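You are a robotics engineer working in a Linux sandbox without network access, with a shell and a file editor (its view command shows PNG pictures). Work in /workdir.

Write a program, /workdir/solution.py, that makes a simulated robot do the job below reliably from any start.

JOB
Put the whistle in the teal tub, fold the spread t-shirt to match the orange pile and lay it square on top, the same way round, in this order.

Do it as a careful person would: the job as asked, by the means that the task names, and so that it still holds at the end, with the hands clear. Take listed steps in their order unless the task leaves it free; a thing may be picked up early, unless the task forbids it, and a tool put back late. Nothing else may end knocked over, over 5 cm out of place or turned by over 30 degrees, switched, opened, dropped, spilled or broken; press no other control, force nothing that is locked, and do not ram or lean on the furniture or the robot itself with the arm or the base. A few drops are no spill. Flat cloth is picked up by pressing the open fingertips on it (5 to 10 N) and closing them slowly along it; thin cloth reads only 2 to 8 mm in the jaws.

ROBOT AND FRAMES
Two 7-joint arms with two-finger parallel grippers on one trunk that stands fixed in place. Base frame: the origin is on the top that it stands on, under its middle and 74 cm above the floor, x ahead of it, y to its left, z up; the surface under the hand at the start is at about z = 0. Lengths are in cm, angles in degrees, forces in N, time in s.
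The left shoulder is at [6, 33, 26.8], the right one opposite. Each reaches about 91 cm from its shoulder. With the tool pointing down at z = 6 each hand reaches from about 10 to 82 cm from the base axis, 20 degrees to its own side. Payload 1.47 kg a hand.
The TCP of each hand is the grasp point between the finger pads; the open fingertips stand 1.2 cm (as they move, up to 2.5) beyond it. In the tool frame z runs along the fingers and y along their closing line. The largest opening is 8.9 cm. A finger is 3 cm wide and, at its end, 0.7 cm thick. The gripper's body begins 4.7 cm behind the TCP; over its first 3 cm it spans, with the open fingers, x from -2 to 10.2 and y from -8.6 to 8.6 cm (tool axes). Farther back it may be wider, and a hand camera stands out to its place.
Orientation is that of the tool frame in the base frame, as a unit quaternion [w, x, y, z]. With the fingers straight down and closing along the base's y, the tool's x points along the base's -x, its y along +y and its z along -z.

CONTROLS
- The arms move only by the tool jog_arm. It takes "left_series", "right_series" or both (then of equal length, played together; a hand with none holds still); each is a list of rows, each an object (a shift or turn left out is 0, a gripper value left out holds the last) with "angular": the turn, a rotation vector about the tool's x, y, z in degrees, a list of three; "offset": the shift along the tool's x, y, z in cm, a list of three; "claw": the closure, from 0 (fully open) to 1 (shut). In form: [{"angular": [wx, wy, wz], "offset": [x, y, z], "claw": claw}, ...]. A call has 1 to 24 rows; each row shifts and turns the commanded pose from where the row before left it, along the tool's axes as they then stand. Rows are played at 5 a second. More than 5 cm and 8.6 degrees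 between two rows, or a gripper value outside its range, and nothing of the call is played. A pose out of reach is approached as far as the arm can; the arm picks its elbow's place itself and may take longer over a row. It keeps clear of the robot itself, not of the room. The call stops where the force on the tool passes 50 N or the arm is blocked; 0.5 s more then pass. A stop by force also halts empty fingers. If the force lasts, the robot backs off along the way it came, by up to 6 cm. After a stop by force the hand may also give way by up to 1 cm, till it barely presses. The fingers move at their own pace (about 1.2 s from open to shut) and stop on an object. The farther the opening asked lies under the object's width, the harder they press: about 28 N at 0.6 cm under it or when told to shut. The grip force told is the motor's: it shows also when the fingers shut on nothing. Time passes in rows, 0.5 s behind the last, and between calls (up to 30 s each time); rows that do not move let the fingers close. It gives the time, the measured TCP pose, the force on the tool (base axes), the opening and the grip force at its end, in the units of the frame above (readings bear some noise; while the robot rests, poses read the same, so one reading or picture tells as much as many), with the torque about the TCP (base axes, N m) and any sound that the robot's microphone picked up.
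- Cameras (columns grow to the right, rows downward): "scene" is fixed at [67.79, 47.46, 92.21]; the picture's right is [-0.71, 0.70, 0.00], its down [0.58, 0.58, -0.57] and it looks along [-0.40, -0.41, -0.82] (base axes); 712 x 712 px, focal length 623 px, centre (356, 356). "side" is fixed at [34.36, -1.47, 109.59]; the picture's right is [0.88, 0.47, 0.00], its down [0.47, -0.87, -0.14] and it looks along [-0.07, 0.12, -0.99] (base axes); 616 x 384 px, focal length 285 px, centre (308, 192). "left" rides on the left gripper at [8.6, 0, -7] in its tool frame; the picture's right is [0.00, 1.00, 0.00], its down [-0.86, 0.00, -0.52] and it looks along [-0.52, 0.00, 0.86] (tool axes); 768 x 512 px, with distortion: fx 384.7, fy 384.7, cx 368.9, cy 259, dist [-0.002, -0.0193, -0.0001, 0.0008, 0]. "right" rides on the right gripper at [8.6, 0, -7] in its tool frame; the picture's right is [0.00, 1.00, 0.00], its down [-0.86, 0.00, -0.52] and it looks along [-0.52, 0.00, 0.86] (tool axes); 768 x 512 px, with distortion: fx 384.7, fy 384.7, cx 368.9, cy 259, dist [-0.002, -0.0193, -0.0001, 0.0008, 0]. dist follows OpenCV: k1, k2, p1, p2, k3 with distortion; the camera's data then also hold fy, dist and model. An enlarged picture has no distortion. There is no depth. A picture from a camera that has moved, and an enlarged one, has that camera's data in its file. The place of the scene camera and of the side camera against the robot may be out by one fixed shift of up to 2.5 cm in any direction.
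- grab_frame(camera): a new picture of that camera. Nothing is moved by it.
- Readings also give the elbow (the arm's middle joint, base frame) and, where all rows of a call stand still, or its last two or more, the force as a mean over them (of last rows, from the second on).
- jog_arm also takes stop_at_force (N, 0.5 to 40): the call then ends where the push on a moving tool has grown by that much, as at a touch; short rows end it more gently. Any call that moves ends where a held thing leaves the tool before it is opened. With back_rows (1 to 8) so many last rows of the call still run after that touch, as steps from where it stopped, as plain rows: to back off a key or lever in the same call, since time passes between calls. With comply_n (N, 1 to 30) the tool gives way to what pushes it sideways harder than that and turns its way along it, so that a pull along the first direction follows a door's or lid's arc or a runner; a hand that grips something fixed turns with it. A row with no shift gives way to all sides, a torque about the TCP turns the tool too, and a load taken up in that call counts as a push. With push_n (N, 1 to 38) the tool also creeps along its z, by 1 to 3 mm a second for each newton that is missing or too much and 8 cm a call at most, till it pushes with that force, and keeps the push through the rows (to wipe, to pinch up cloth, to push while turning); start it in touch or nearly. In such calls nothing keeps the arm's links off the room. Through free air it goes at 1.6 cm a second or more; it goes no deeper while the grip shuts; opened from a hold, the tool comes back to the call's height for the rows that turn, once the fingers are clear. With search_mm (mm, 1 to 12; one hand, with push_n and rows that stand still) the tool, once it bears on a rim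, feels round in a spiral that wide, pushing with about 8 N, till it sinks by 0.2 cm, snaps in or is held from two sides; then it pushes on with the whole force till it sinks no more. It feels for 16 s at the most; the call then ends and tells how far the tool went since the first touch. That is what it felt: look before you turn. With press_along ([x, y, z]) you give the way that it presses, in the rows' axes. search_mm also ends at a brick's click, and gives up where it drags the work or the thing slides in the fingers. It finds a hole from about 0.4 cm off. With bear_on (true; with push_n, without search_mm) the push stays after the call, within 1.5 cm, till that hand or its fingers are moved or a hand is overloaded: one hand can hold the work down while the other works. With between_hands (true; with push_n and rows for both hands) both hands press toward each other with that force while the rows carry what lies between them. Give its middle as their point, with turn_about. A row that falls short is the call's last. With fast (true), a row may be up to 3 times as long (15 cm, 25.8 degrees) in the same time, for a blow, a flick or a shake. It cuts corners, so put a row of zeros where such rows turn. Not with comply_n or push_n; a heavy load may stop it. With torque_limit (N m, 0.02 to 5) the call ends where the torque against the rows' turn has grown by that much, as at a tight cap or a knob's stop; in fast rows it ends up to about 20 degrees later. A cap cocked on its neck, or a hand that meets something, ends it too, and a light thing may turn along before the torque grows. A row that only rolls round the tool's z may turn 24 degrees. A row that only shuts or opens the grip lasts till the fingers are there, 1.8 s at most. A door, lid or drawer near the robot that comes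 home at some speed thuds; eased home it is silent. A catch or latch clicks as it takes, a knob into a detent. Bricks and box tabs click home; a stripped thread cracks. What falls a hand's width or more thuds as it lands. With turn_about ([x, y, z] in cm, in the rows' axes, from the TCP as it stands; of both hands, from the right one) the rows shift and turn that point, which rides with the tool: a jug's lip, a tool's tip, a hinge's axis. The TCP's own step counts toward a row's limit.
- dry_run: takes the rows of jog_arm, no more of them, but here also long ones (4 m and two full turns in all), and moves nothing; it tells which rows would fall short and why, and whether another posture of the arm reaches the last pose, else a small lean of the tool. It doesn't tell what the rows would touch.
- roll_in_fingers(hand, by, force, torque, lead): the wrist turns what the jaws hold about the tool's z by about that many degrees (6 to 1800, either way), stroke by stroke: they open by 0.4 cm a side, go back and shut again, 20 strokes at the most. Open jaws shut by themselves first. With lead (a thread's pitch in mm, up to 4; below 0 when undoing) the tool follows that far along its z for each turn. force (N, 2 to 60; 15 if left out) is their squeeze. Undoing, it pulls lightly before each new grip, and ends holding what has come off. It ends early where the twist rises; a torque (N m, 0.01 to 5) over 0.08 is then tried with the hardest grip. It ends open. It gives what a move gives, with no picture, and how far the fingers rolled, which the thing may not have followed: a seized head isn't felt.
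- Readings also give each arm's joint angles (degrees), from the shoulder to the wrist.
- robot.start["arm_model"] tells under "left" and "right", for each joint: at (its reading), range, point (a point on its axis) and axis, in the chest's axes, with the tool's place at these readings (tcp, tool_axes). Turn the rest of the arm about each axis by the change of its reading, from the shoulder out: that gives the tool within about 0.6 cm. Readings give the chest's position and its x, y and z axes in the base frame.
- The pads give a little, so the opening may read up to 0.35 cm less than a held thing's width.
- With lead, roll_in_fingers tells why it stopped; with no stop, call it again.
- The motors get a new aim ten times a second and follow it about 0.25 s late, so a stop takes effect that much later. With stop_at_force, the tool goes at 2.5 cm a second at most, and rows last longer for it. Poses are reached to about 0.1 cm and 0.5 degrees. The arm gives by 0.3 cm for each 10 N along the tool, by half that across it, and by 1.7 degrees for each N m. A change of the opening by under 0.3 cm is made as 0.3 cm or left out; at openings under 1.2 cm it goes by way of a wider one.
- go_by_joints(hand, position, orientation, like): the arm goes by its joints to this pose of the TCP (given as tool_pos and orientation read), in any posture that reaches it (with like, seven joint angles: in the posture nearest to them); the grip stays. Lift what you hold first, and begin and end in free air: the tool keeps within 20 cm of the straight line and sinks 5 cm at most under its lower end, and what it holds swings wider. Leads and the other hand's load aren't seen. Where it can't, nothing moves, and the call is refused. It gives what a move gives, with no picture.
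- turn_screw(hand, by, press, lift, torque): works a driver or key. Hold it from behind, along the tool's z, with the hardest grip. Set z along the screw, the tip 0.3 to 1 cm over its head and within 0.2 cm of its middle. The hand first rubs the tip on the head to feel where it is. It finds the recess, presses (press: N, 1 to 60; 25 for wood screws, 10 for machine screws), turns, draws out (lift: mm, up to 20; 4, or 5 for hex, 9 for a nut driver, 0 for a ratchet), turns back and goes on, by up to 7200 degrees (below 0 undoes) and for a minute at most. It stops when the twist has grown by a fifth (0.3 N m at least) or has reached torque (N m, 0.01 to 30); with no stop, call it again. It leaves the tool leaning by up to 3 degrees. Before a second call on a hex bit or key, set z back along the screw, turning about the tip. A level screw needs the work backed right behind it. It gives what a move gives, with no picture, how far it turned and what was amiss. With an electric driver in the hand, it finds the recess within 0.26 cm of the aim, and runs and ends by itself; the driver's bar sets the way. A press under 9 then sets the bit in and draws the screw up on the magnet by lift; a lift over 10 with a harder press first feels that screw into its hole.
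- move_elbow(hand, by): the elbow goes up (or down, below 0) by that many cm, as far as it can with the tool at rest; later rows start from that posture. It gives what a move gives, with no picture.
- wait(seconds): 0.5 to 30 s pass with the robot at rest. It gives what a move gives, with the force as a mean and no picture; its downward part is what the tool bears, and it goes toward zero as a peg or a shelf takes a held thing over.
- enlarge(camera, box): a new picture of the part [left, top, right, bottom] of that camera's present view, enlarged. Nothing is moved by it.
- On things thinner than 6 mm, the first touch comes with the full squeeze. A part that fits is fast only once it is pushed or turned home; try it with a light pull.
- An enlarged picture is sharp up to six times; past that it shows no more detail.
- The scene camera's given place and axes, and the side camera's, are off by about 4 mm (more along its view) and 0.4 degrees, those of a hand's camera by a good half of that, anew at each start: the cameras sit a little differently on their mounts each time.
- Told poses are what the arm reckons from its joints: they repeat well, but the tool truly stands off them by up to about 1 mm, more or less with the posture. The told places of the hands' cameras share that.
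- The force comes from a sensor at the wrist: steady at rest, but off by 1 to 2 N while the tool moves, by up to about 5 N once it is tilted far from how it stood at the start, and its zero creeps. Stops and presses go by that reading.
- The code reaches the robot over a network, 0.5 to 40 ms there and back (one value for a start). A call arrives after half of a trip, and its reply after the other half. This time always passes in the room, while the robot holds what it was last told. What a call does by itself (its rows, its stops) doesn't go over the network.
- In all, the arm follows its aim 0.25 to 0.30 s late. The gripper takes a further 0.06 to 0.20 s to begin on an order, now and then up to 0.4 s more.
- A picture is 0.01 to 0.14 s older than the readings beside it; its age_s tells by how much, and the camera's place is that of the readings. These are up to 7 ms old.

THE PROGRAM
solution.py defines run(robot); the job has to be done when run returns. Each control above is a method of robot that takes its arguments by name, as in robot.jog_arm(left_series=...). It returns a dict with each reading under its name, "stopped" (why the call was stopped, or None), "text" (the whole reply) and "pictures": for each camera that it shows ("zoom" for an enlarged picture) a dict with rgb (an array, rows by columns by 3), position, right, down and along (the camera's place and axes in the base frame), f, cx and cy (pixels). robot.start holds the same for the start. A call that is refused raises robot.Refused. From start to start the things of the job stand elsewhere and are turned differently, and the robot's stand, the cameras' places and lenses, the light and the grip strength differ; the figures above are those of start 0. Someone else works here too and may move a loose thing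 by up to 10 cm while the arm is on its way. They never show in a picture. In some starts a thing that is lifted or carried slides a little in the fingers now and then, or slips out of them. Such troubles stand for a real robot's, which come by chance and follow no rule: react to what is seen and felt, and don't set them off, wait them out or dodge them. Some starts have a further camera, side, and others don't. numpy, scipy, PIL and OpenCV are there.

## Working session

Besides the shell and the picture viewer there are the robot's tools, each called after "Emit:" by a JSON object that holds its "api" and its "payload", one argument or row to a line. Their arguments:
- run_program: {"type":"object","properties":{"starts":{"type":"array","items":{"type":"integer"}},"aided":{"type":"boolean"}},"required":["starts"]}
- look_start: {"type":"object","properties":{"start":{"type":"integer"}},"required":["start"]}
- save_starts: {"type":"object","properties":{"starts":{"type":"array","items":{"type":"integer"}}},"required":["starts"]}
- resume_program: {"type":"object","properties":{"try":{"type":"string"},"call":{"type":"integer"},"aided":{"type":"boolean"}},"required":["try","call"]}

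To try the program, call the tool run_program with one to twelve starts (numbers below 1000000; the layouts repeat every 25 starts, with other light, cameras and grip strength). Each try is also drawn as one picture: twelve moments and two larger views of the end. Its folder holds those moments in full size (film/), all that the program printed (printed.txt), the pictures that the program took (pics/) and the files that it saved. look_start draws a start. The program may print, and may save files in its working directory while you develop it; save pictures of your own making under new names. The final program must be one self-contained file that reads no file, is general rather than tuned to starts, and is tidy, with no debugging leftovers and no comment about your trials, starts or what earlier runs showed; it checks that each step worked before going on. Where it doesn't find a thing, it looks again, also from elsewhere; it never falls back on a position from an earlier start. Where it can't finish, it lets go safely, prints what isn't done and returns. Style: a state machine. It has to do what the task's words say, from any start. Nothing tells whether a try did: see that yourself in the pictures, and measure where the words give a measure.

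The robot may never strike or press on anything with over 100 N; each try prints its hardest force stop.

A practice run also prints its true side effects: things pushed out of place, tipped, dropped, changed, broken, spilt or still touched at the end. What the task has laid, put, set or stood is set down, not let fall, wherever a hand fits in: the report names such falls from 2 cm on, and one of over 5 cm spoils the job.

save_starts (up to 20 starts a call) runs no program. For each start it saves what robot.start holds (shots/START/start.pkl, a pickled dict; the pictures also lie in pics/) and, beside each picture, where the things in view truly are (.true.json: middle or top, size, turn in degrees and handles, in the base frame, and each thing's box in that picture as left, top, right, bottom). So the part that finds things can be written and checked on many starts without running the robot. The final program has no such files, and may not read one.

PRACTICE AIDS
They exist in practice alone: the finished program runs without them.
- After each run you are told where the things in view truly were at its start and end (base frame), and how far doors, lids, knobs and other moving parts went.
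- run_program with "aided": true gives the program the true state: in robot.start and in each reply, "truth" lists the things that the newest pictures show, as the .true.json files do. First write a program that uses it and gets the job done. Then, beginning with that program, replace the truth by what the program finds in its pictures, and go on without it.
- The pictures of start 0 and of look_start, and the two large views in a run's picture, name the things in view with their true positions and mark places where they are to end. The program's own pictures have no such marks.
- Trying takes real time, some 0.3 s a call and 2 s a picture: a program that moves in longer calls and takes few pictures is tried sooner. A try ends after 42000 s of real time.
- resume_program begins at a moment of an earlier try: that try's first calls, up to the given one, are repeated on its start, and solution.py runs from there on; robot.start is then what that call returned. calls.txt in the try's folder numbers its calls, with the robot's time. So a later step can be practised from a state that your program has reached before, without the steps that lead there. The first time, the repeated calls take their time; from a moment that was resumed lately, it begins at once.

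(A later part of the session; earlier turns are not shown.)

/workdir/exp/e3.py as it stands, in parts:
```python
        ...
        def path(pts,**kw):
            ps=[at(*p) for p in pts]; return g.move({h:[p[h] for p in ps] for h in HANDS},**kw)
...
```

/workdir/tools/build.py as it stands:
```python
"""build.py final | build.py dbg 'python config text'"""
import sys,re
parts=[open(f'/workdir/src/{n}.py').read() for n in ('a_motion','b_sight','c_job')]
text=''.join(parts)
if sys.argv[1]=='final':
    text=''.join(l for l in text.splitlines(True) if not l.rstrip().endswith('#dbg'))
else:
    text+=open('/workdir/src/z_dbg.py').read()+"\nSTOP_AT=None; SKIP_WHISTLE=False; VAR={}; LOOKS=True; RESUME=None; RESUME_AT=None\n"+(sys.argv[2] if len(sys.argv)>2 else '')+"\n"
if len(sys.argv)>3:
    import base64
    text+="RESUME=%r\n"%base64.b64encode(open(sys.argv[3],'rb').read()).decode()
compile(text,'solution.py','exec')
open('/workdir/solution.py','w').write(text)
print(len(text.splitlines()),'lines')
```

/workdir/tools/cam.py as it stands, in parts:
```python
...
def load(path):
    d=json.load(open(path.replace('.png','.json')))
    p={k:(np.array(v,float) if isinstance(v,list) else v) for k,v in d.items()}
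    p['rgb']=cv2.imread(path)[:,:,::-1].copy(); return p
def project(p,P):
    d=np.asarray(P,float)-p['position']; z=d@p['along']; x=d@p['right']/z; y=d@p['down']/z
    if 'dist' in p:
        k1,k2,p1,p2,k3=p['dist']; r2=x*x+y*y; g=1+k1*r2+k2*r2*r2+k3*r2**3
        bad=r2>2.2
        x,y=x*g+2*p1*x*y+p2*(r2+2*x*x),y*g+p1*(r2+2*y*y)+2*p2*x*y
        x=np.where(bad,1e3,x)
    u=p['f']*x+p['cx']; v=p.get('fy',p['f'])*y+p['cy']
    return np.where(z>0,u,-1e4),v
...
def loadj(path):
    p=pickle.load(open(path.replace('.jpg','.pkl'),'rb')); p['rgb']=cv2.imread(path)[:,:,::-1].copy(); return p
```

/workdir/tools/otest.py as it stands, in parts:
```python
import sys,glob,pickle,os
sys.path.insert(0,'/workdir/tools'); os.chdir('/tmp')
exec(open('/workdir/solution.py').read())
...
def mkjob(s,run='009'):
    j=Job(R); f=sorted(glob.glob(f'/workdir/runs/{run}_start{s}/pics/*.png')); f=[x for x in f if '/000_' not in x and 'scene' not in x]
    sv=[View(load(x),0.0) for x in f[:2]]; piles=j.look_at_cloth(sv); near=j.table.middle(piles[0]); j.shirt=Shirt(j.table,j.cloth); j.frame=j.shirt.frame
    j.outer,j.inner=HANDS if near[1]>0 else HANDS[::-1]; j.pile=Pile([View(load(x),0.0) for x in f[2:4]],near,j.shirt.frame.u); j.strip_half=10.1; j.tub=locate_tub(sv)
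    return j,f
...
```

Emit:
{"api": "run_program", "payload": {
  "starts": [109,120,222,117,115,103]
}}

```text
start 109: the program ran to its end; ended at 142 s after 99 calls; force stops 0; side effects: none; picture: runs/010_start109/film.png
truly, at the start (base frame, cm): whistle middle [31.8, -31.1, 0.9], turned 133.0 degrees; teal tub top [22.6, 34.9, 0.4], turned 90.0 degrees; orange t-shirt middle [30.0, 2.1, 0.2], its own corners (two of the hem, then the upper outer ends) [[56.4, -15.5, 0.2], [55.5, 21.0, 0.3], [16.7, 29.1, 0.9], [18.0, -25.7, 0.3]], the middle of its top edge [7.6, 1.5, 0.2], 100% lying open; folded orange t-shirt middle [45.5, 45.3, 3.1], turned 91.0 degrees; teal tub middle [22.6, 34.9, 2.0], turned 90.0 degrees; folded orange t-shirt middle [44.7, 44.8, 1.0], turned 89.0 degrees
truly, at the end (base frame, cm): whistle middle [27.4, 49.8, 2.5], turned 110.0 degrees; teal tub top [32.0, 50.8, 3.6], turned -153.0 degrees; orange t-shirt middle [46.6, 46.4, 5.8], its own corners (two of the hem, then the upper outer ends) [[38.2, 37.1, 6.1], [37.0, 49.4, 5.2], [38.2, 49.1, 7.9], [41.9, 44.4, 4.8]], the middle of its top edge [34.8, 48.5, 7.0], 28% lying open; teal tub middle [31.3, 51.0, 5.0], turned -153.0 degrees; folded orange t-shirt middle [45.5, 45.3, 3.1], turned 91.0 degrees; folded orange t-shirt middle [44.7, 44.8, 1.0], turned 89.0 degrees

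start 120: the program ran to its end; ended at 142 s after 98 calls; force stops 0; side effects: none; picture: runs/010_start120/film.png
truly, at the start (base frame, cm): whistle middle [37.7, -31.5, 0.9], turned -43.0 degrees; teal tub top [21.6, 39.2, 0.4], turned 112.0 degrees; orange t-shirt middle [36.4, 2.0, 0.2], its own corners (two of the hem, then the upper outer ends) [[63.3, -14.7, 0.2], [61.3, 21.7, 0.3], [22.2, 28.7, 0.3], [25.3, -26.1, 0.3]], the middle of its top edge [14.0, 0.8, 0.2], 100% lying open; folded orange t-shirt middle [45.5, 45.3, 3.1], turned 91.0 degrees; folded orange t-shirt middle [44.7, 44.8, 1.0], turned 89.0 degrees; teal tub middle [21.6, 39.2, 2.0], turned 112.0 degrees
truly, at the end (base frame, cm): whistle middle [21.4, 38.3, 1.3], turned 35.0 degrees; teal tub top [21.6, 39.2, 0.4], turned 112.0 degrees; orange t-shirt middle [46.1, 45.7, 5.5], its own corners (two of the hem, then the upper outer ends) [[35.3, 37.7, 5.1], [35.8, 52.5, 4.6], [39.1, 42.9, 5.8], [41.7, 46.7, 4.6]], the middle of its top edge [34.1, 44.6, 4.3], 29% lying open; folded orange t-shirt middle [45.6, 45.3, 3.1], turned 91.0 degrees; folded orange t-shirt middle [44.7, 44.8, 1.0], turned 89.0 degrees; teal tub middle [21.6, 39.2, 2.0], turned 112.0 degrees

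start 222: the program ran to its end; ended at 169 s after 118 calls; force stops 0; side effects: none; picture: runs/010_start222/film.png
truly, at the start (base frame, cm): whistle middle [21.5, -28.8, 0.9], turned -116.0 degrees; teal tub top [21.0, 49.7, 0.4], turned 104.0 degrees; orange t-shirt middle [33.4, 5.8, 0.2], its own corners (two of the hem, then the upper outer ends) [[60.3, -11.1, 0.2], [58.4, 25.3, 0.3], [19.3, 32.5, 0.3], [22.1, -22.3, 0.3]], the middle of its top edge [11.0, 4.6, 0.2], 100% lying open; folded orange t-shirt middle [45.5, 55.3, 3.1], turned 91.0 degrees; folded orange t-shirt middle [44.7, 54.8, 1.0], turned 89.0 degrees; teal tub middle [21.0, 49.7, 2.0], turned 104.0 degrees
truly, at the end (base frame, cm): whistle middle [20.7, 48.8, 1.3], turned 43.0 degrees; teal tub top [21.1, 49.7, 0.4], turned 104.0 degrees; orange t-shirt middle [46.4, 54.7, 5.3], its own corners (two of the hem, then the upper outer ends) [[35.5, 47.1, 4.6], [34.5, 59.3, 4.8], [41.5, 49.9, 5.4], [41.8, 55.7, 4.6]], the middle of its top edge [34.2, 54.4, 4.4], 28% lying open; folded orange t-shirt middle [45.5, 55.3, 3.1], turned 91.0 degrees; folded orange t-shirt middle [44.7, 54.8, 1.0], turned 89.0 degrees; teal tub middle [21.1, 49.7, 2.0], turned 104.0 degrees

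start 117: the program ran to its end; ended at 144 s after 98 calls; force stops 0; side effects: none; picture: runs/010_start117/film.png
truly, at the start (base frame, cm): whistle middle [43.6, -24.4, 0.9], turned 88.0 degrees; teal tub top [13.8, 46.8, 0.4], turned 117.0 degrees; orange t-shirt middle [31.9, 7.1, 0.2], its own corners (two of the hem, then the upper outer ends) [[54.4, -15.3, 0.2], [60.6, 20.7, 0.3], [24.0, 36.2, 0.3], [14.8, -17.9, 0.3]], the middle of its top edge [9.8, 10.8, 0.2], 100% lying open; folded orange t-shirt middle [45.5, 55.3, 3.1], turned 91.0 degrees; folded orange t-shirt middle [44.7, 54.8, 1.0], turned 89.0 degrees; teal tub middle [13.8, 46.8, 2.0], turned 117.0 degrees
truly, at the end (base frame, cm): whistle middle [14.6, 46.4, 1.3], turned -158.0 degrees; teal tub top [13.9, 46.9, 0.4], turned 117.0 degrees; orange t-shirt middle [46.0, 54.6, 5.3], its own corners (two of the hem, then the upper outer ends) [[35.7, 46.9, 4.7], [34.9, 58.5, 5.0], [39.2, 52.6, 5.4], [40.9, 55.4, 4.6]], the middle of its top edge [33.9, 55.4, 4.3], 29% lying open; folded orange t-shirt middle [45.5, 55.3, 3.1], turned 91.0 degrees; folded orange t-shirt middle [44.7, 54.8, 1.0], turned 89.0 degrees; teal tub middle [13.9, 46.9, 2.0], turned 117.0 degrees

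start 115: the program ran to its end; ended at 140 s after 99 calls; force stops 0; side effects: none; picture: runs/010_start115/film.png
truly, at the start (base frame, cm): whistle middle [55.1, -31.3, 0.9], turned 95.0 degrees; teal tub top [20.2, 37.4, 0.4], turned 117.0 degrees; orange t-shirt middle [36.1, -8.6, 0.2], its own corners (two of the hem, then the upper outer ends) [[63.9, -23.9, 0.2], [59.9, 12.4, 0.3], [20.5, 17.3, 0.3], [26.5, -37.3, 0.3]], the middle of its top edge [13.8, -11.1, 0.2], 100% lying open; folded orange t-shirt middle [45.5, 35.3, 3.1], turned 91.0 degrees; folded orange t-shirt middle [44.7, 34.8, 1.0], turned 89.0 degrees; teal tub middle [20.2, 37.4, 2.0], turned 117.0 degrees
truly, at the end (base frame, cm): whistle middle [19.3, 39.2, 1.0], turned -154.0 degrees; teal tub top [20.6, 37.5, 0.4], turned 117.0 degrees; orange t-shirt middle [46.5, 34.8, 5.7], its own corners (two of the hem, then the upper outer ends) [[38.3, 27.7, 4.8], [39.0, 38.5, 4.7], [41.4, 36.2, 6.3], [40.7, 37.7, 7.3]], the middle of its top edge [34.5, 33.9, 4.3], 27% lying open; folded orange t-shirt middle [45.5, 35.3, 3.1], turned 91.0 degrees; folded orange t-shirt middle [44.7, 34.8, 1.0], turned 89.0 degrees; teal tub middle [20.6, 37.5, 2.0], turned 117.0 degrees

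start 103: the program ran to its end; ended at 153 s after 109 calls; force stops 0; side effects: none; picture: runs/010_start103/film.png
truly, at the start (base frame, cm): whistle middle [49.8, -34.1, 0.9], turned -58.0 degrees; teal tub top [18.5, 38.7, 0.4], turned 108.0 degrees; orange t-shirt middle [32.8, -5.5, 0.2], its own corners (two of the hem, then the upper outer ends) [[61.6, -18.8, 0.2], [55.1, 17.1, 0.3], [15.5, 19.3, 0.3], [25.2, -34.7, 0.3]], the middle of its top edge [10.8, -9.4, 0.2], 100% lying open; folded orange t-shirt middle [45.5, 40.3, 3.1], turned 91.0 degrees; folded orange t-shirt middle [44.7, 39.8, 1.0], turned 89.0 degrees; teal tub middle [18.5, 38.7, 2.0], turned 108.0 degrees
truly, at the end (base frame, cm): whistle middle [16.3, 39.4, 1.3], turned -65.0 degrees; teal tub top [18.3, 38.6, 0.4], turned 107.0 degrees; orange t-shirt middle [45.9, 39.3, 5.4], its own corners (two of the hem, then the upper outer ends) [[35.3, 29.5, 4.4], [35.9, 44.1, 5.6], [41.4, 37.4, 4.7], [39.6, 42.5, 6.2]], the middle of its top edge [33.7, 38.2, 4.0], 29% lying open; folded orange t-shirt middle [45.5, 40.3, 3.1], turned 91.0 degrees; folded orange t-shirt middle [44.7, 39.8, 1.0], turned 89.0 degrees; teal tub middle [18.3, 38.6, 2.0], turned 107.0 degrees
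```

```bash
cd /workdir; cat > tools/judge.py <<'E'
"""judge.py RUN start... : top view (true pile rectangle, +-2.5) and two side views for each try"""
import sys,glob,pickle,json,cv2,numpy as np
sys.path.insert(0,'/workdir/tools')
from cam import load,loadj,project
run=sys.argv[1]; cols=[]
for s in sys.argv[2:]:
    d=glob.glob(f'/workdir/runs/{run}_*start{s}')[0] if not s.startswith('/') else s
    L=int(d.split('start')[-1].split('_')[0])%25
    t=[]
    for c in('scene','left','right'):
        a=json.load(open(f'/workdir/shots/{L}/pics/000_{c}.true.json')); t+=a['things'] if isinstance(a,dict) else a
    P=max([x for x in t if x['name']=='folded orange t-shirt' and 'centre' in x],key=lambda x:x['centre'][2])
    y=np.radians(P['yaw']-90); u=np.array([np.cos(y),np.sin(y),0]); v=np.array([-u[1],u[0],0]); c=np.array([*P['centre'][:2],0])
    f=glob.glob(d+'/s_*_top_*.jpg')
    if f: p=loadj(f[0])
    else: p=load([x for x in sorted(glob.glob(d+'/pics/*.png')) if 'scene' not in x and 'side' not in x][-1])
    R=1/8.; g=np.arange(-16.5,16.5,R)
    X=c+g[:,None,None]*u+g[None,:,None]*v+[0,0,5.3]
    a,b=project(p,X); im=cv2.remap(p['rgb'],(a-.5).astype('f4'),(b-.5).astype('f4'),cv2.INTER_CUBIC)[:,:,::-1].copy()
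    for m,col in((0,(255,255,0)),(2.5,(0,255,0))):
        q=lambda x:int(round((x+16.5)/R))
        for k in range(q(-10.75-m),q(10.75+m),5): im[q(-12.2-m),k]=col; im[q(12.2+m),k]=col
        for k in range(q(-12.2-m),q(12.2+m),5): im[k,q(-10.75-m)]=col; im[k,q(10.75+m)]=col
    cv2.putText(im,s[-12:],(2,12),0,.45,(255,0,0),1); col=[im]
    for tag in 'ab':
        f=glob.glob(d+f'/s_*_{tag}_*.jpg')
        if f:
            p=loadj(f[0]); sg=1 if (p['position']-c)@v>0 else -1
            e=unit=(c+[0,0,4]-p['position']); e/=np.linalg.norm(e); w=np.cross(u,e); w*=np.sign(w[2]); h=np.arange(8,-6.5,-R)
            X=c+[0,0,4]+h[:,None,None]*w*1.3-[0,0,3]+g[None,:,None]*u*1.4
            a,b=project(p,X); col.append(cv2.remap(p['rgb'],(a-.5).astype('f4'),(b-.5).astype('f4'),cv2.INTER_AREA)[:,:,::-1])
        else: col.append(np.zeros((116,264,3),np.uint8))
    cols.append(np.vstack(col))
rows=[np.hstack(cols[i:i+6]+[np.zeros_like(cols[0])]*(0 if len(cols)<=6 else 6-len(cols[i:i+6]))) for i in range(0,len(cols),6)]
cv2.imwrite('/workdir/view/j.png',np.vstack(rows))
E
python3 tools/judge.py 010 109 120 222 117 115 103; for s in 109 120 222 117 115 103; do echo == $s; grep -E 'follow|laying|^pile|folded|!! [^sm]|stack|strip pinch' runs/010_start$s/log.txt | cut -c1-215; done
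```

```text
== 109
pile [33.78, 45.16, 0.0] 1.22 23.8 21.23 3.8
folded [7.05, -3.31, 0.0] 1.25 top -0.11 [[-10.6, -10.7, -10.4, -10.4, -10.7, -10.6, -10.5, -10.4, -10.5, -10.4]]
folded [6.35, -4.51, 0.0] 3.44 top 1.46 [[-10.0, -10.5, -10.2, -10.1, -9.8, -9.6, -9.7, -9.8, -10.1, -10.2], [9.9, 9.7, 9.4, 7.9, 10.2, 10.5, 10.0, 9.9, 9.8, 9.8]]
[77] strip pinch t=108.6 real=1535 l [31.5,3.6,3.0] F[0.8,0.7,7.7] w0.68 J[24,9,24,146,-8,25,149] | r [32.2,-10.3,3.2] F[1.4,-1.5,7.8] w0.65 J[42,3,-15,157,89,37,-149]
laying 0.0 (58, 20) [0.81, 0.58, 0.0]
follow [-0.07, -0.11, 0.0] -0.8 20.51
pile [31.77, 44.09, 0.0] 4.83 26.23 22.94 7.8
stack 4.0 1.55 0.51 -1.83 1.35
== 120
pile [33.57, 45.05, 0.0] 1.06 23.8 21.23 2.9
folded [12.99, -4.14, 0.0] 3.48 top -0.03 [[-10.2, -10.1, -10.2, -10.0, -10.3, -10.2, -10.3, -10.2, -10.1, -10.0]]
folded [12.92, -3.69, 0.0] 3.49 top 0.27 [[-10.0, -10.1, -10.0, -9.9, -10.0, -10.1, -10.2, -10.3, -10.4, -10.3], [10.1, 10.2, 10.1, 10.0, 9.9, 10.1, 10.2, 10.3, 10.4, 10.3]]
[76] strip pinch t=109.6 real=1389 l [38.0,4.7,2.9] F[0.9,-0.5,6.9] w0.68 J[34,14,8,138,-3,28,138] | r [38.8,-9.7,3.1] F[-0.6,0.2,4.4] w0.64 J[66,16,-45,146,86,49,-145]
laying 0.0 (58, 20) [0.81, 0.59, 0.0]
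follow [0.39, -0.71, 0.0] -0.73 20.79
pile [32.43, 44.94, 0.0] 1.3 25.27 23.03 6.0
stack 3.1 0.86 0.38 -1.36 1.43
== 222
pile [33.86, 54.89, 0.0] 1.59 23.59 20.93 3.9
folded [10.05, -1.64, 0.0] 3.41 top 0.09 [[-9.5, -9.8, -10.3, -10.3, -10.4, -10.5, -10.4, -10.3, -10.2, -9.4]]
folded [10.15, -1.53, 0.0] 4.04 top 0.34 [[-10.2, -10.2, -10.1, -10.3, -10.4, -10.3, -10.3, -10.2, -10.3, -10.3], [10.7, 10.4, 10.0, 10.1, 10.2, 10.2, 10.3, 10.4, 10.4, 10.9]]
[95] strip pinch t=133.5 real=1648 l [35.3,7.2,3.0] F[-0.6,-0.5,6.3] w0.73 J[30,8,11,146,-3,26,138] | r [36.2,-7.3,3.2] F[-1.0,0.4,7.3] w0.64 J[65,12,-38,148,89,44,-145]
laying 7.0 (58, 20) [0.79, 0.61, 0.0]
follow [-0.1, -0.0, 0.0] 0.31 20.35
pile [32.9, 53.06, 0.0] 6.19 25.49 21.45 6.6
stack 2.7 1.38 1.25 -2.04 -0.5
== 117
pile [33.58, 54.74, 0.0] 1.23 23.99 21.36 3.4
folded [7.27, 3.84, 0.0] -9.57 top 0.18 [[-10.5, -10.6, -10.6, -10.8, -10.6, -10.6, -10.6, -10.6, -10.4, -10.4]]
folded [7.38, 3.45, 0.0] -8.64 top 0.17 [[-10.2, -10.1, -10.2, -10.3, -10.3, -10.2, -10.3, -10.2, -10.1, -10.1], [10.9, 10.3, 10.2, 10.1, 10.2, 10.4, 10.3, 10.2, 10.1, 10.2]]
[75] strip pinch t=111.3 real=2040 l [33.9,6.4,3.0] F[1.3,-1.0,5.3] w0.76 J[31,8,12,147,-5,25,129] | r [31.5,-7.9,3.2] F[0.4,-0.4,4.2] w0.61 J[64,2,-28,158,111,30,-150]
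laying 7.0 (58, 20) [0.81, 0.59, 0.0]
follow [0.78, 0.1, 0.0] -0.7 20.95
pile [32.77, 53.4, 0.0] 4.07 25.51 23.05 6.1
stack 2.7 0.73 0.77 -2.33 0.3
== 115
pile [33.55, 34.74, 0.0] 1.4 23.8 21.23 3.5
folded [11.7, -2.83, 0.0] 6.97 top 0.09 [[10.1, 10.1, 10.1, 10.1, 10.4, 10.4, 10.2, 10.2, 10.0, 10.0]]
folded [11.55, -3.73, 0.0] 7.67 top 0.19 [[10.2, 10.1, 10.1, 10.2, 10.4, 10.4, 10.3, 10.3, 10.2, 10.2], [-9.3, -9.8, -10.2, -10.1, -9.7, -10.2, -10.2, -10.5, -7.6, -8.7]]
[77] strip pinch t=109.3 real=1413 l [35.9,6.6,3.0] F[-0.2,1.1,6.6] w0.66 J[25,10,16,144,-7,26,144] | r [37.7,-7.9,3.2] F[-1.4,0.0,4.9] w0.66 J[71,17,-47,145,85,50,-145]
laying 0.0 (40, 0) [0.8, 0.6, 0.0]
follow [0.53, -0.2, 0.0] -0.23 20.65
pile [33.23, 33.48, 0.0] 4.32 24.48 21.87 6.6
stack 3.1 0.4 0.37 -1.63 -0.21
== 103
pile [33.74, 39.63, 0.0] 1.18 23.43 20.92 3.5
!! refused left [23.3, 42.0, 17.3] [-0.31, 0.95, -0.04] [-0.37, -0.16, -0.91]
folded [8.45, -4.15, 0.0] 9.37 top 0.16 [[10.3, 10.1, 10.3, 10.4, 10.5, 10.6, 10.6, 10.4, 10.5, 10.5]]
folded [8.5, -4.55, 0.0] 9.36 top 0.22 [[10.5, 10.1, 10.1, 10.1, 10.3, 10.2, 10.2, 10.0, 10.1, 10.1], [-10.5, -10.5, -10.3, -10.0, -10.0, -10.2, -10.0, -10.0, -10.1, -10.1]]
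[87] strip pinch t=122.0 real=1636 l [32.5,6.3,2.9] F[1.8,-0.1,5.0] w0.71 J[23,7,22,149,-6,24,150] | r [34.8,-7.9,3.2] F[-1.3,-0.8,6.6] w0.67 J[67,11,-40,149,84,45,-147]
laying 0.0 (40, 0) [0.8, 0.6, 0.0]
follow [0.29, -0.09, 0.0] -0.51 20.5
pile [32.97, 37.63, 0.0] 5.61 24.6 22.21 5.8
stack 2.3 0.76 0.31 -2.54 -0.43
```

View /workdir/view/j.png

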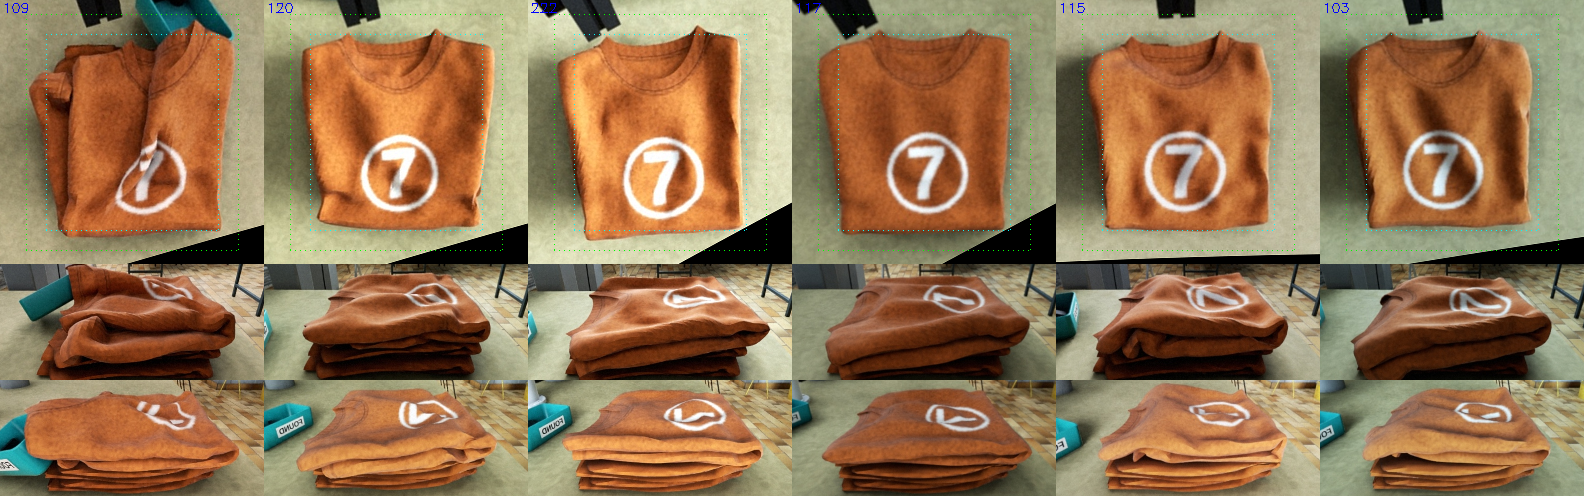

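```bash
cd /workdir
cat > tools/strips.py <<'E'
import glob,cv2,numpy as np,sys
rows=[]
for k in (-2,-1):
    ims=[]
    for s in sys.argv[2:]:
        f=sorted(glob.glob(f'/workdir/runs/{sys.argv[1]}_start{s}/plan_*.jpg'))[k]; im=cv2.imread(f)[30:345,270:530].copy()
        cv2.putText(im,str(s),(3,14),0,.5,(255,0,0),1); ims.append(im)
    rows.append(np.hstack(ims))
cv2.imwrite('/workdir/view/s.png',np.vstack(rows))
E
python3 tools/strips.py 010 109 120 222 117 115 103; ls runs/010_start109/pics | grep png | tr '\n' ' '; grep -n grab runs/010_start109/calls.txt | head -12
```

```text
000_left.png 000_right.png 000_scene.png 000_side.png 005_left.png 006_right.png 008_left.png 011_left.png 013_left.png 014_right.png 020_left.png 029_left.png 036_left.png 041_left.png 042_right.png 045_right.png 061_left.png 062_right.png 065_left.png 080_left.png 081_right.png 086_left.png 095_scene.png 099_scene.png 100_left.png 102_scene.png 110_left.png 112_left.png 114_left.png 117_left.png 119_left.png 4:4 10.2 s grab_frame
5:5 10.2 s grab_frame
7:7 12.5 s grab_frame
9:9 13.6 s grab_frame
11:11 16.0 s grab_frame
12:12 16.0 s grab_frame
17:17 23.2 s grab_frame
24:24 31.6 s grab_frame
30:30 39.1 s grab_frame
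34:34 44.6 s grab_frame
35:35 44.6 s grab_frame
37:37 48.4 s grab_frame
```

View /workdir/view/s.png

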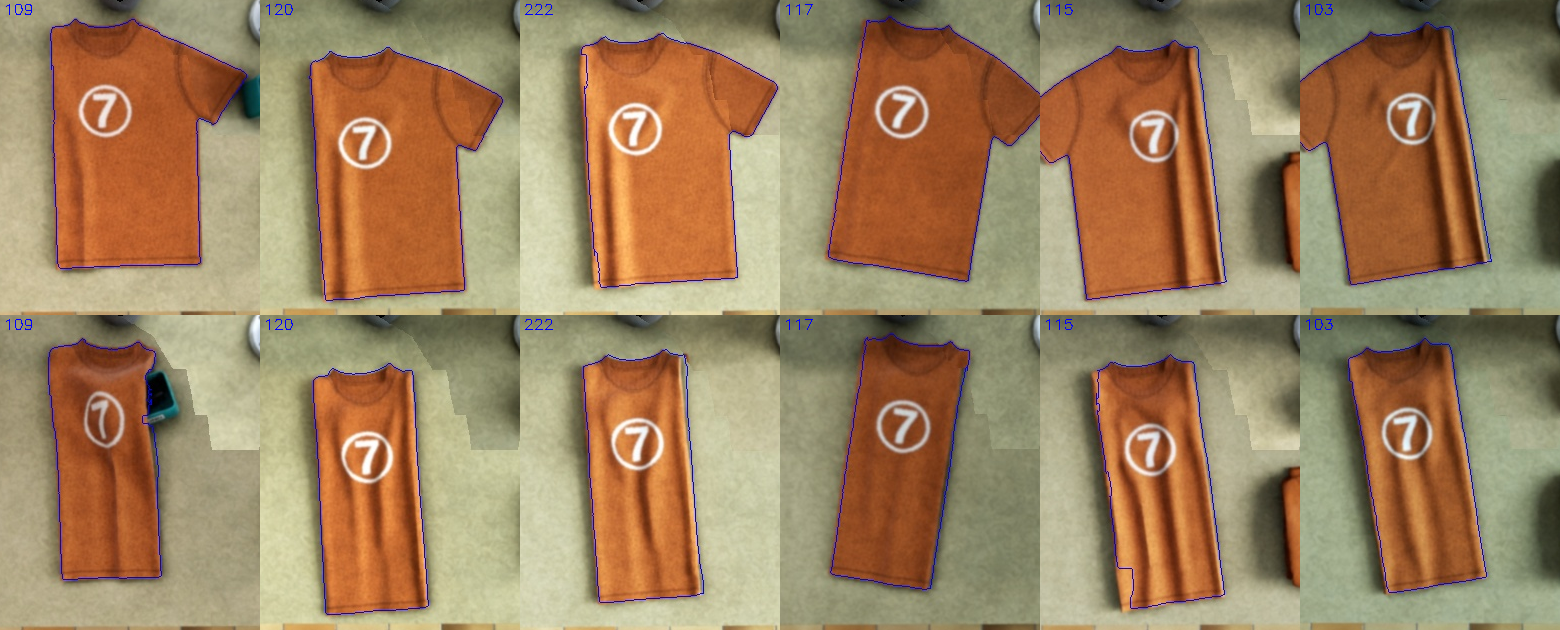

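```bash
cd /workdir; wc -l src/*.py; cat src/a_motion.py
```

```text
  298 src/a_motion.py
  335 src/b_sight.py
  483 src/c_job.py
   60 src/z_dbg.py
 1176 total
"""Puts the whistle in the teal tub, then folds the spread t-shirt and lays it on the pile.

Both hands pinch a long fold line and lift it, so that the side and its sleeve swing under the body.
With both sides under, they pinch the strip across its middle; it hangs doubled and is laid on the pile.
Lengths are in cm, angles in degrees, forces in N.
"""
import math
import pickle, time  #dbg
from enum import Enum, auto

import cv2
import numpy as np
from scipy import ndimage
from scipy.spatial.transform import Rotation

HANDS = ("left", "right")
SIDE = {"left": 1.0, "right": -1.0}
UP = np.array([0.0, 0.0, 1.0])
LEVEL = np.array([1.0, 1.0, 0.0])

FULL_OPENING = 8.88
TIP = 2.5
FINGER_HALF = 1.5
WRIST_BACK, WRIST_ASIDE = 24.7, 7.6
ARM_FOLDED, ARM_STRETCHED = 16.5, 63.9
CAMERA = np.array([8.6, 0.0, -7.0])
HAND_CORNERS = np.array([[11.2, 2.2, -5.0], [11.2, -2.2, -5.0], [-6.5, 2.5, -7.7], [-6.5, -2.5, -7.7],
                         [0.0, 5.5, -4.7], [0.0, -5.5, -4.7]])


class Trouble(Exception):
    """A step cannot be finished."""


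# ---------------------------------------------------------------- geometry

def vec(x, y, z=0.0):
    return np.array([x, y, z], float)


def unit(v):
    return np.asarray(v, float) / np.linalg.norm(v)


def apart(a, b):
    """The level distance between points."""
    return np.linalg.norm((np.asarray(a) - b) * LEVEL, axis=-1)


def heading(degrees):
    return vec(math.cos(math.radians(degrees)), math.sin(math.radians(degrees)))


def bearing(v):
    return math.degrees(math.atan2(v[1], v[0]))


def wrap(degrees):
    return (degrees + 180.0) % 360.0 - 180.0


def turn(axis, degrees):
    return Rotation.from_rotvec(unit(axis) * math.radians(degrees)).as_matrix()


def upright(camera_side):
    """Fingers straight down, the hand camera on the given side, the jaws closing across it."""
    x = unit(camera_side)
    return np.column_stack([x, np.cross(-UP, x), -UP])


def leaning(axes, toward, degrees):
    """The same hand with its fingers swung by some degrees toward a level direction."""
    return turn(np.cross(toward, UP), degrees) @ axes


def at_tips(point, axes):
    """The tool pose that has the lowest part of the fingertips at a point."""
    sine = -axes[2, 0]
    aside = FINGER_HALF * float(np.clip(sine * math.sqrt(2), -1, 1))
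    lift = (FINGER_HALF - abs(aside)) * abs(sine)
    return point + lift * UP - TIP * axes[:, 2] - aside * axes[:, 0], axes


def shifted(pose, by):
    return pose[0] + by, pose[1]


def backed(pose, distance):
    return shifted(pose, -distance * pose[1][:, 2])


def hovering(pose, height=11.0):
    """The pose drawn back along its fingers till it is so much higher."""
    return backed(pose, height / -pose[1][2, 2])


def reach_of_tips(opening):
    """How far the fingertips stand beyond the TCP; they swing on an arc."""
    return math.sqrt(5.5 ** 2 - (opening / 2 - 0.85) ** 2) - 2.95


def claw_for(opening):
    return float(np.clip(1.0 - opening / FULL_OPENING, 0.0, 1.0))


class Frame:
    """A level frame; on a garment u runs from the collar to the hem and v across."""

    def __init__(self, origin, degrees):
        self.origin = vec(origin[0], origin[1])
        self.degrees = degrees
        self.u, self.v = heading(degrees), heading(degrees + 90)

    def point(self, u, v, z=0.0):
        return self.origin + np.multiply.outer(u, self.u) + np.multiply.outer(v, self.v) + z * UP

    def local(self, points):
        d = np.asarray(points, float) - self.origin
        return d @ self.u, d @ self.v

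    def along(self, u, offset, slope):
        """The frame on the line v = offset + slope * u, with its origin at u."""
        return Frame(self.point(u, offset + slope * u), self.degrees + math.degrees(math.atan(slope)))


WORLD = Frame((0, 0), 0)


# ---------------------------------------------------------------- motion

class Arms:
    def __init__(self, robot):
        self.robot = robot
        self.state = robot.start
        height = robot.start["chest position"][2]
        self.shoulder = {h: vec(*robot.start["arm_model"][h]["point"][0][:2], height) for h in HANDS}
        self.n = 0; self.t0 = time.time()  #dbg

    def call(self, name, **arguments):
        self.n += 1  #dbg
        reply = getattr(self.robot, name)(**arguments)
        if "left_tool_pos" in reply:
            self.state = reply
        return reply

    def pose(self, hand):
        w, x, y, z = self.state[hand + "_orientation"]
        return np.array(self.state[hand + "_tool_pos"], float), Rotation.from_quat([x, y, z, w]).as_matrix()

    def opening(self, hand):
        return self.state[hand + "_gripper_width"]

    def upward_force(self, hand):
        return self.state.get(hand + "_mean force", self.state[hand + "_force"])[2]

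    def outward(self, hand, point):
        return unit((point - self.shoulder[hand]) * LEVEL)

    def in_reach(self, hand, pose):
        """Whether the arm spans the way to a pose, neither stretched nor folded to its end."""
        p, axes = pose
        to_wrist = p - WRIST_BACK * axes[:, 2] - self.shoulder[hand]
        along = to_wrist @ axes[:, 2]
        span = math.hypot(along, np.linalg.norm(to_wrist - along * axes[:, 2]) - WRIST_ASIDE)
        return ARM_FOLDED <= span <= ARM_STRETCHED

    def wrist_roll(self, hand, pose):
        """How far the wrist has to roll from its middle position, where the camera points outward."""
        return abs(wrap(bearing(np.cross(pose[1][:, 1] * LEVEL, -UP)) - bearing(self.outward(hand, pose[0]))))

    def passes_other_arm(self, hand, pose):
        """Whether the arm, stretched out to a pose, stays clear of the other arm's foot."""
        way = (pose[0] - self.shoulder[hand]) * LEVEL
        foot = self.shoulder[HANDS[hand == "left"]]
        share = np.clip((foot - self.shoulder[hand]) @ way / (way @ way), 0, 1)
        return apart(self.shoulder[hand] + share * way, foot) > 14.0

    def rows(self, paths, step, claw=None):
        """Rows that lead each hand through its poses, all hands in step."""
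        now = {h: self.pose(h) for h in paths}
        series = {h: [] for h in paths}
        for goals in zip(*paths.values()):
            legs = {h: (p - now[h][0], Rotation.from_matrix(now[h][1].T @ axes).as_rotvec())
                    for h, (p, axes) in zip(paths, goals)}
            count = max(math.ceil(max(np.linalg.norm(shift) / step, math.degrees(np.linalg.norm(spin)) / 8.0, 1))
                        for shift, spin in legs.values())
            for h, (shift, spin) in legs.items():
                p, axes = now[h]
                for _ in range(count):
                    row = {"offset": (axes.T @ shift / count).tolist(), "angular": np.degrees(spin / count).tolist()}
                    if claw is not None:
                        row["claw"] = claw
                    series[h].append(row)
                    axes = axes @ Rotation.from_rotvec(spin / count).as_matrix()
                now[h] = (p + shift, axes)
        return series

    def play(self, series, **options):
        for first in range(0, len(next(iter(series.values()))), 24):
            part = {h + "_series": rows[first:first + 24] for h, rows in series.items()}
            reply = self.call("jog_arm", **part, **options)
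            if reply["stopped"] or "out of reach" in reply["text"]:
                note("!!", reply["stopped"], [l for l in reply["text"].split("\n") if "out of reach" in l])  #dbg
                return

    def move(self, paths, step=4.8, opening=None, **options):
        """Follows the paths; tells whether every hand has arrived."""
        self.play(self.rows(paths, step, None if opening is None else claw_for(opening)), **options)
        miss = max(np.linalg.norm(self.pose(h)[0] - path[-1][0]) for h, path in paths.items())
        if miss > 0.7: note("!! miss", miss)  #dbg
        return miss < 0.7

    def move_together(self, stations, **options):
        return self.move({h: [station[h] for station in stations] for h in stations[0]}, **options)

    def could_move(self, hand, pose):
        reply = self.call("dry_run", **{hand + "_series": self.rows({hand: [pose]}, 50.0)[hand][:24]})
        if "every row is in reach" not in reply["text"]: note("!! dry", reply["text"])  #dbg
        return "every row is in reach" in reply["text"]

    def jaws(self, hands, opening):
        self.play({h: [{"claw": claw_for(opening)}] for h in hands})

    def posture(self, hand, pose):
        """Joint angles near the arm's plain, elbow-up posture for a pose."""
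        p, axes = pose
        azimuth = -SIDE[hand] * bearing(p - 20 * axes[:, 2] - self.shoulder[hand])
        camera = -SIDE[hand] * bearing(np.cross(axes[:, 1] * LEVEL, -UP))
        return [azimuth, 0.0, 0.0, 110.0, 0.0, 70.0, float(np.clip(wrap(azimuth - camera), -170, 170))]

    def travel(self, hand, pose):
        """Goes through free air to a pose; tells whether the hand has arrived."""
        p, axes = pose
        now = self.pose(hand)
        if np.linalg.norm(now[0] - p) < 0.3 and np.trace(now[1].T @ axes) > 2.999:
            return True
        x, y, z, w = Rotation.from_matrix(axes).as_quat()
        try:
            self.call("go_by_joints", hand=hand, position=p.tolist(), orientation=[w, x, y, z],
                      like=self.posture(hand, pose))
        except self.robot.Refused:
            note("!! refused", hand, p.round(1), axes[:, 0].round(2), axes[:, 2].round(2))  #dbg
            return False
        if self.state["stopped"]: note("!! travel", self.state["stopped"])  #dbg
        return np.linalg.norm(self.pose(hand)[0] - p) < 1.0

    def travel_all(self, poses):
        """Brings each hand to its pose; one that is barred tries again after the other."""
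        waiting = [h for h in poses if not self.travel(h, poses[h])]
        return all([self.travel(h, poses[h]) for h in waiting])

    def rise(self, hands, height):
        """Draws low hands back along their fingers and up to a height."""
        paths = {}
        for h in hands:
            if self.pose(h)[0][2] < height - 1:
                p, axes = backed(self.pose(h), 2.5)
                paths[h] = [(p + UP, axes), (vec(p[0], p[1], max(height, p[2] + 1)) - 4 * axes[:, 2] * LEVEL, axes)]
        if paths:
            self.move(paths)

    def press(self, poses, opening, force):
        """Sets the open fingertips down and lowers them till each hand bears on what lies below."""
        if not self.move({h: [shifted(pose, 1.5 * UP)] for h, pose in poses.items()}, opening=opening):
            return False
        free = {h: self.upward_force(h) for h in poses}
        self.move({h: [pose] for h, pose in poses.items()})
        for _ in range(10):
            felt = {h: self.upward_force(h) - free[h] for h in poses}
            note("     press", {h: (round(felt[h], 1), round(float(self.pose(h)[0][2]), 2)) for h in poses})  #dbg
            if all(abs(f - force) < 2.0 for f in felt.values()):
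                return True
            sink = {h: 0.3 if f < 1.5 else float(np.clip((force - f) * 0.045, -0.4, 0.25)) for h, f in felt.items()}
            self.play({h: [{"offset": (self.pose(h)[1].T @ (-sink[h] * UP)).tolist()}] for h in poses})
        return all(2.0 < f < 14.0 for f in felt.values())

    def pinch(self, poses, opening, drift=np.zeros(3), count=4):
        """Presses the fingertips on the cloth and shuts them along it; tells whether each hand holds cloth."""
        if not self.press(poses, opening, 7.0):
            return False
        widths = np.linspace(opening, 0.0, count + 1)
        series = {}
        for h in poses:
            axes = self.pose(h)[1]
            series[h] = []
            for before, after in zip(widths, widths[1:]):
                shift = drift / count + (reach_of_tips(before) - reach_of_tips(after)) * axes[:, 2]
                series[h].append({"offset": (axes.T @ shift + 0.001).tolist(), "claw": claw_for(after)})
            series[h].append({"offset": [0.0, 0.0, 0.0]})
        self.play(series)
        return self.hold_cloth(poses)

    def hold_cloth(self, hands):
        return all(self.opening(h) > 0.12 for h in hands)

    def look(self, hand):
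        return View(self.call("grab_frame", camera=hand)["pictures"][hand], self.opening(hand))
```

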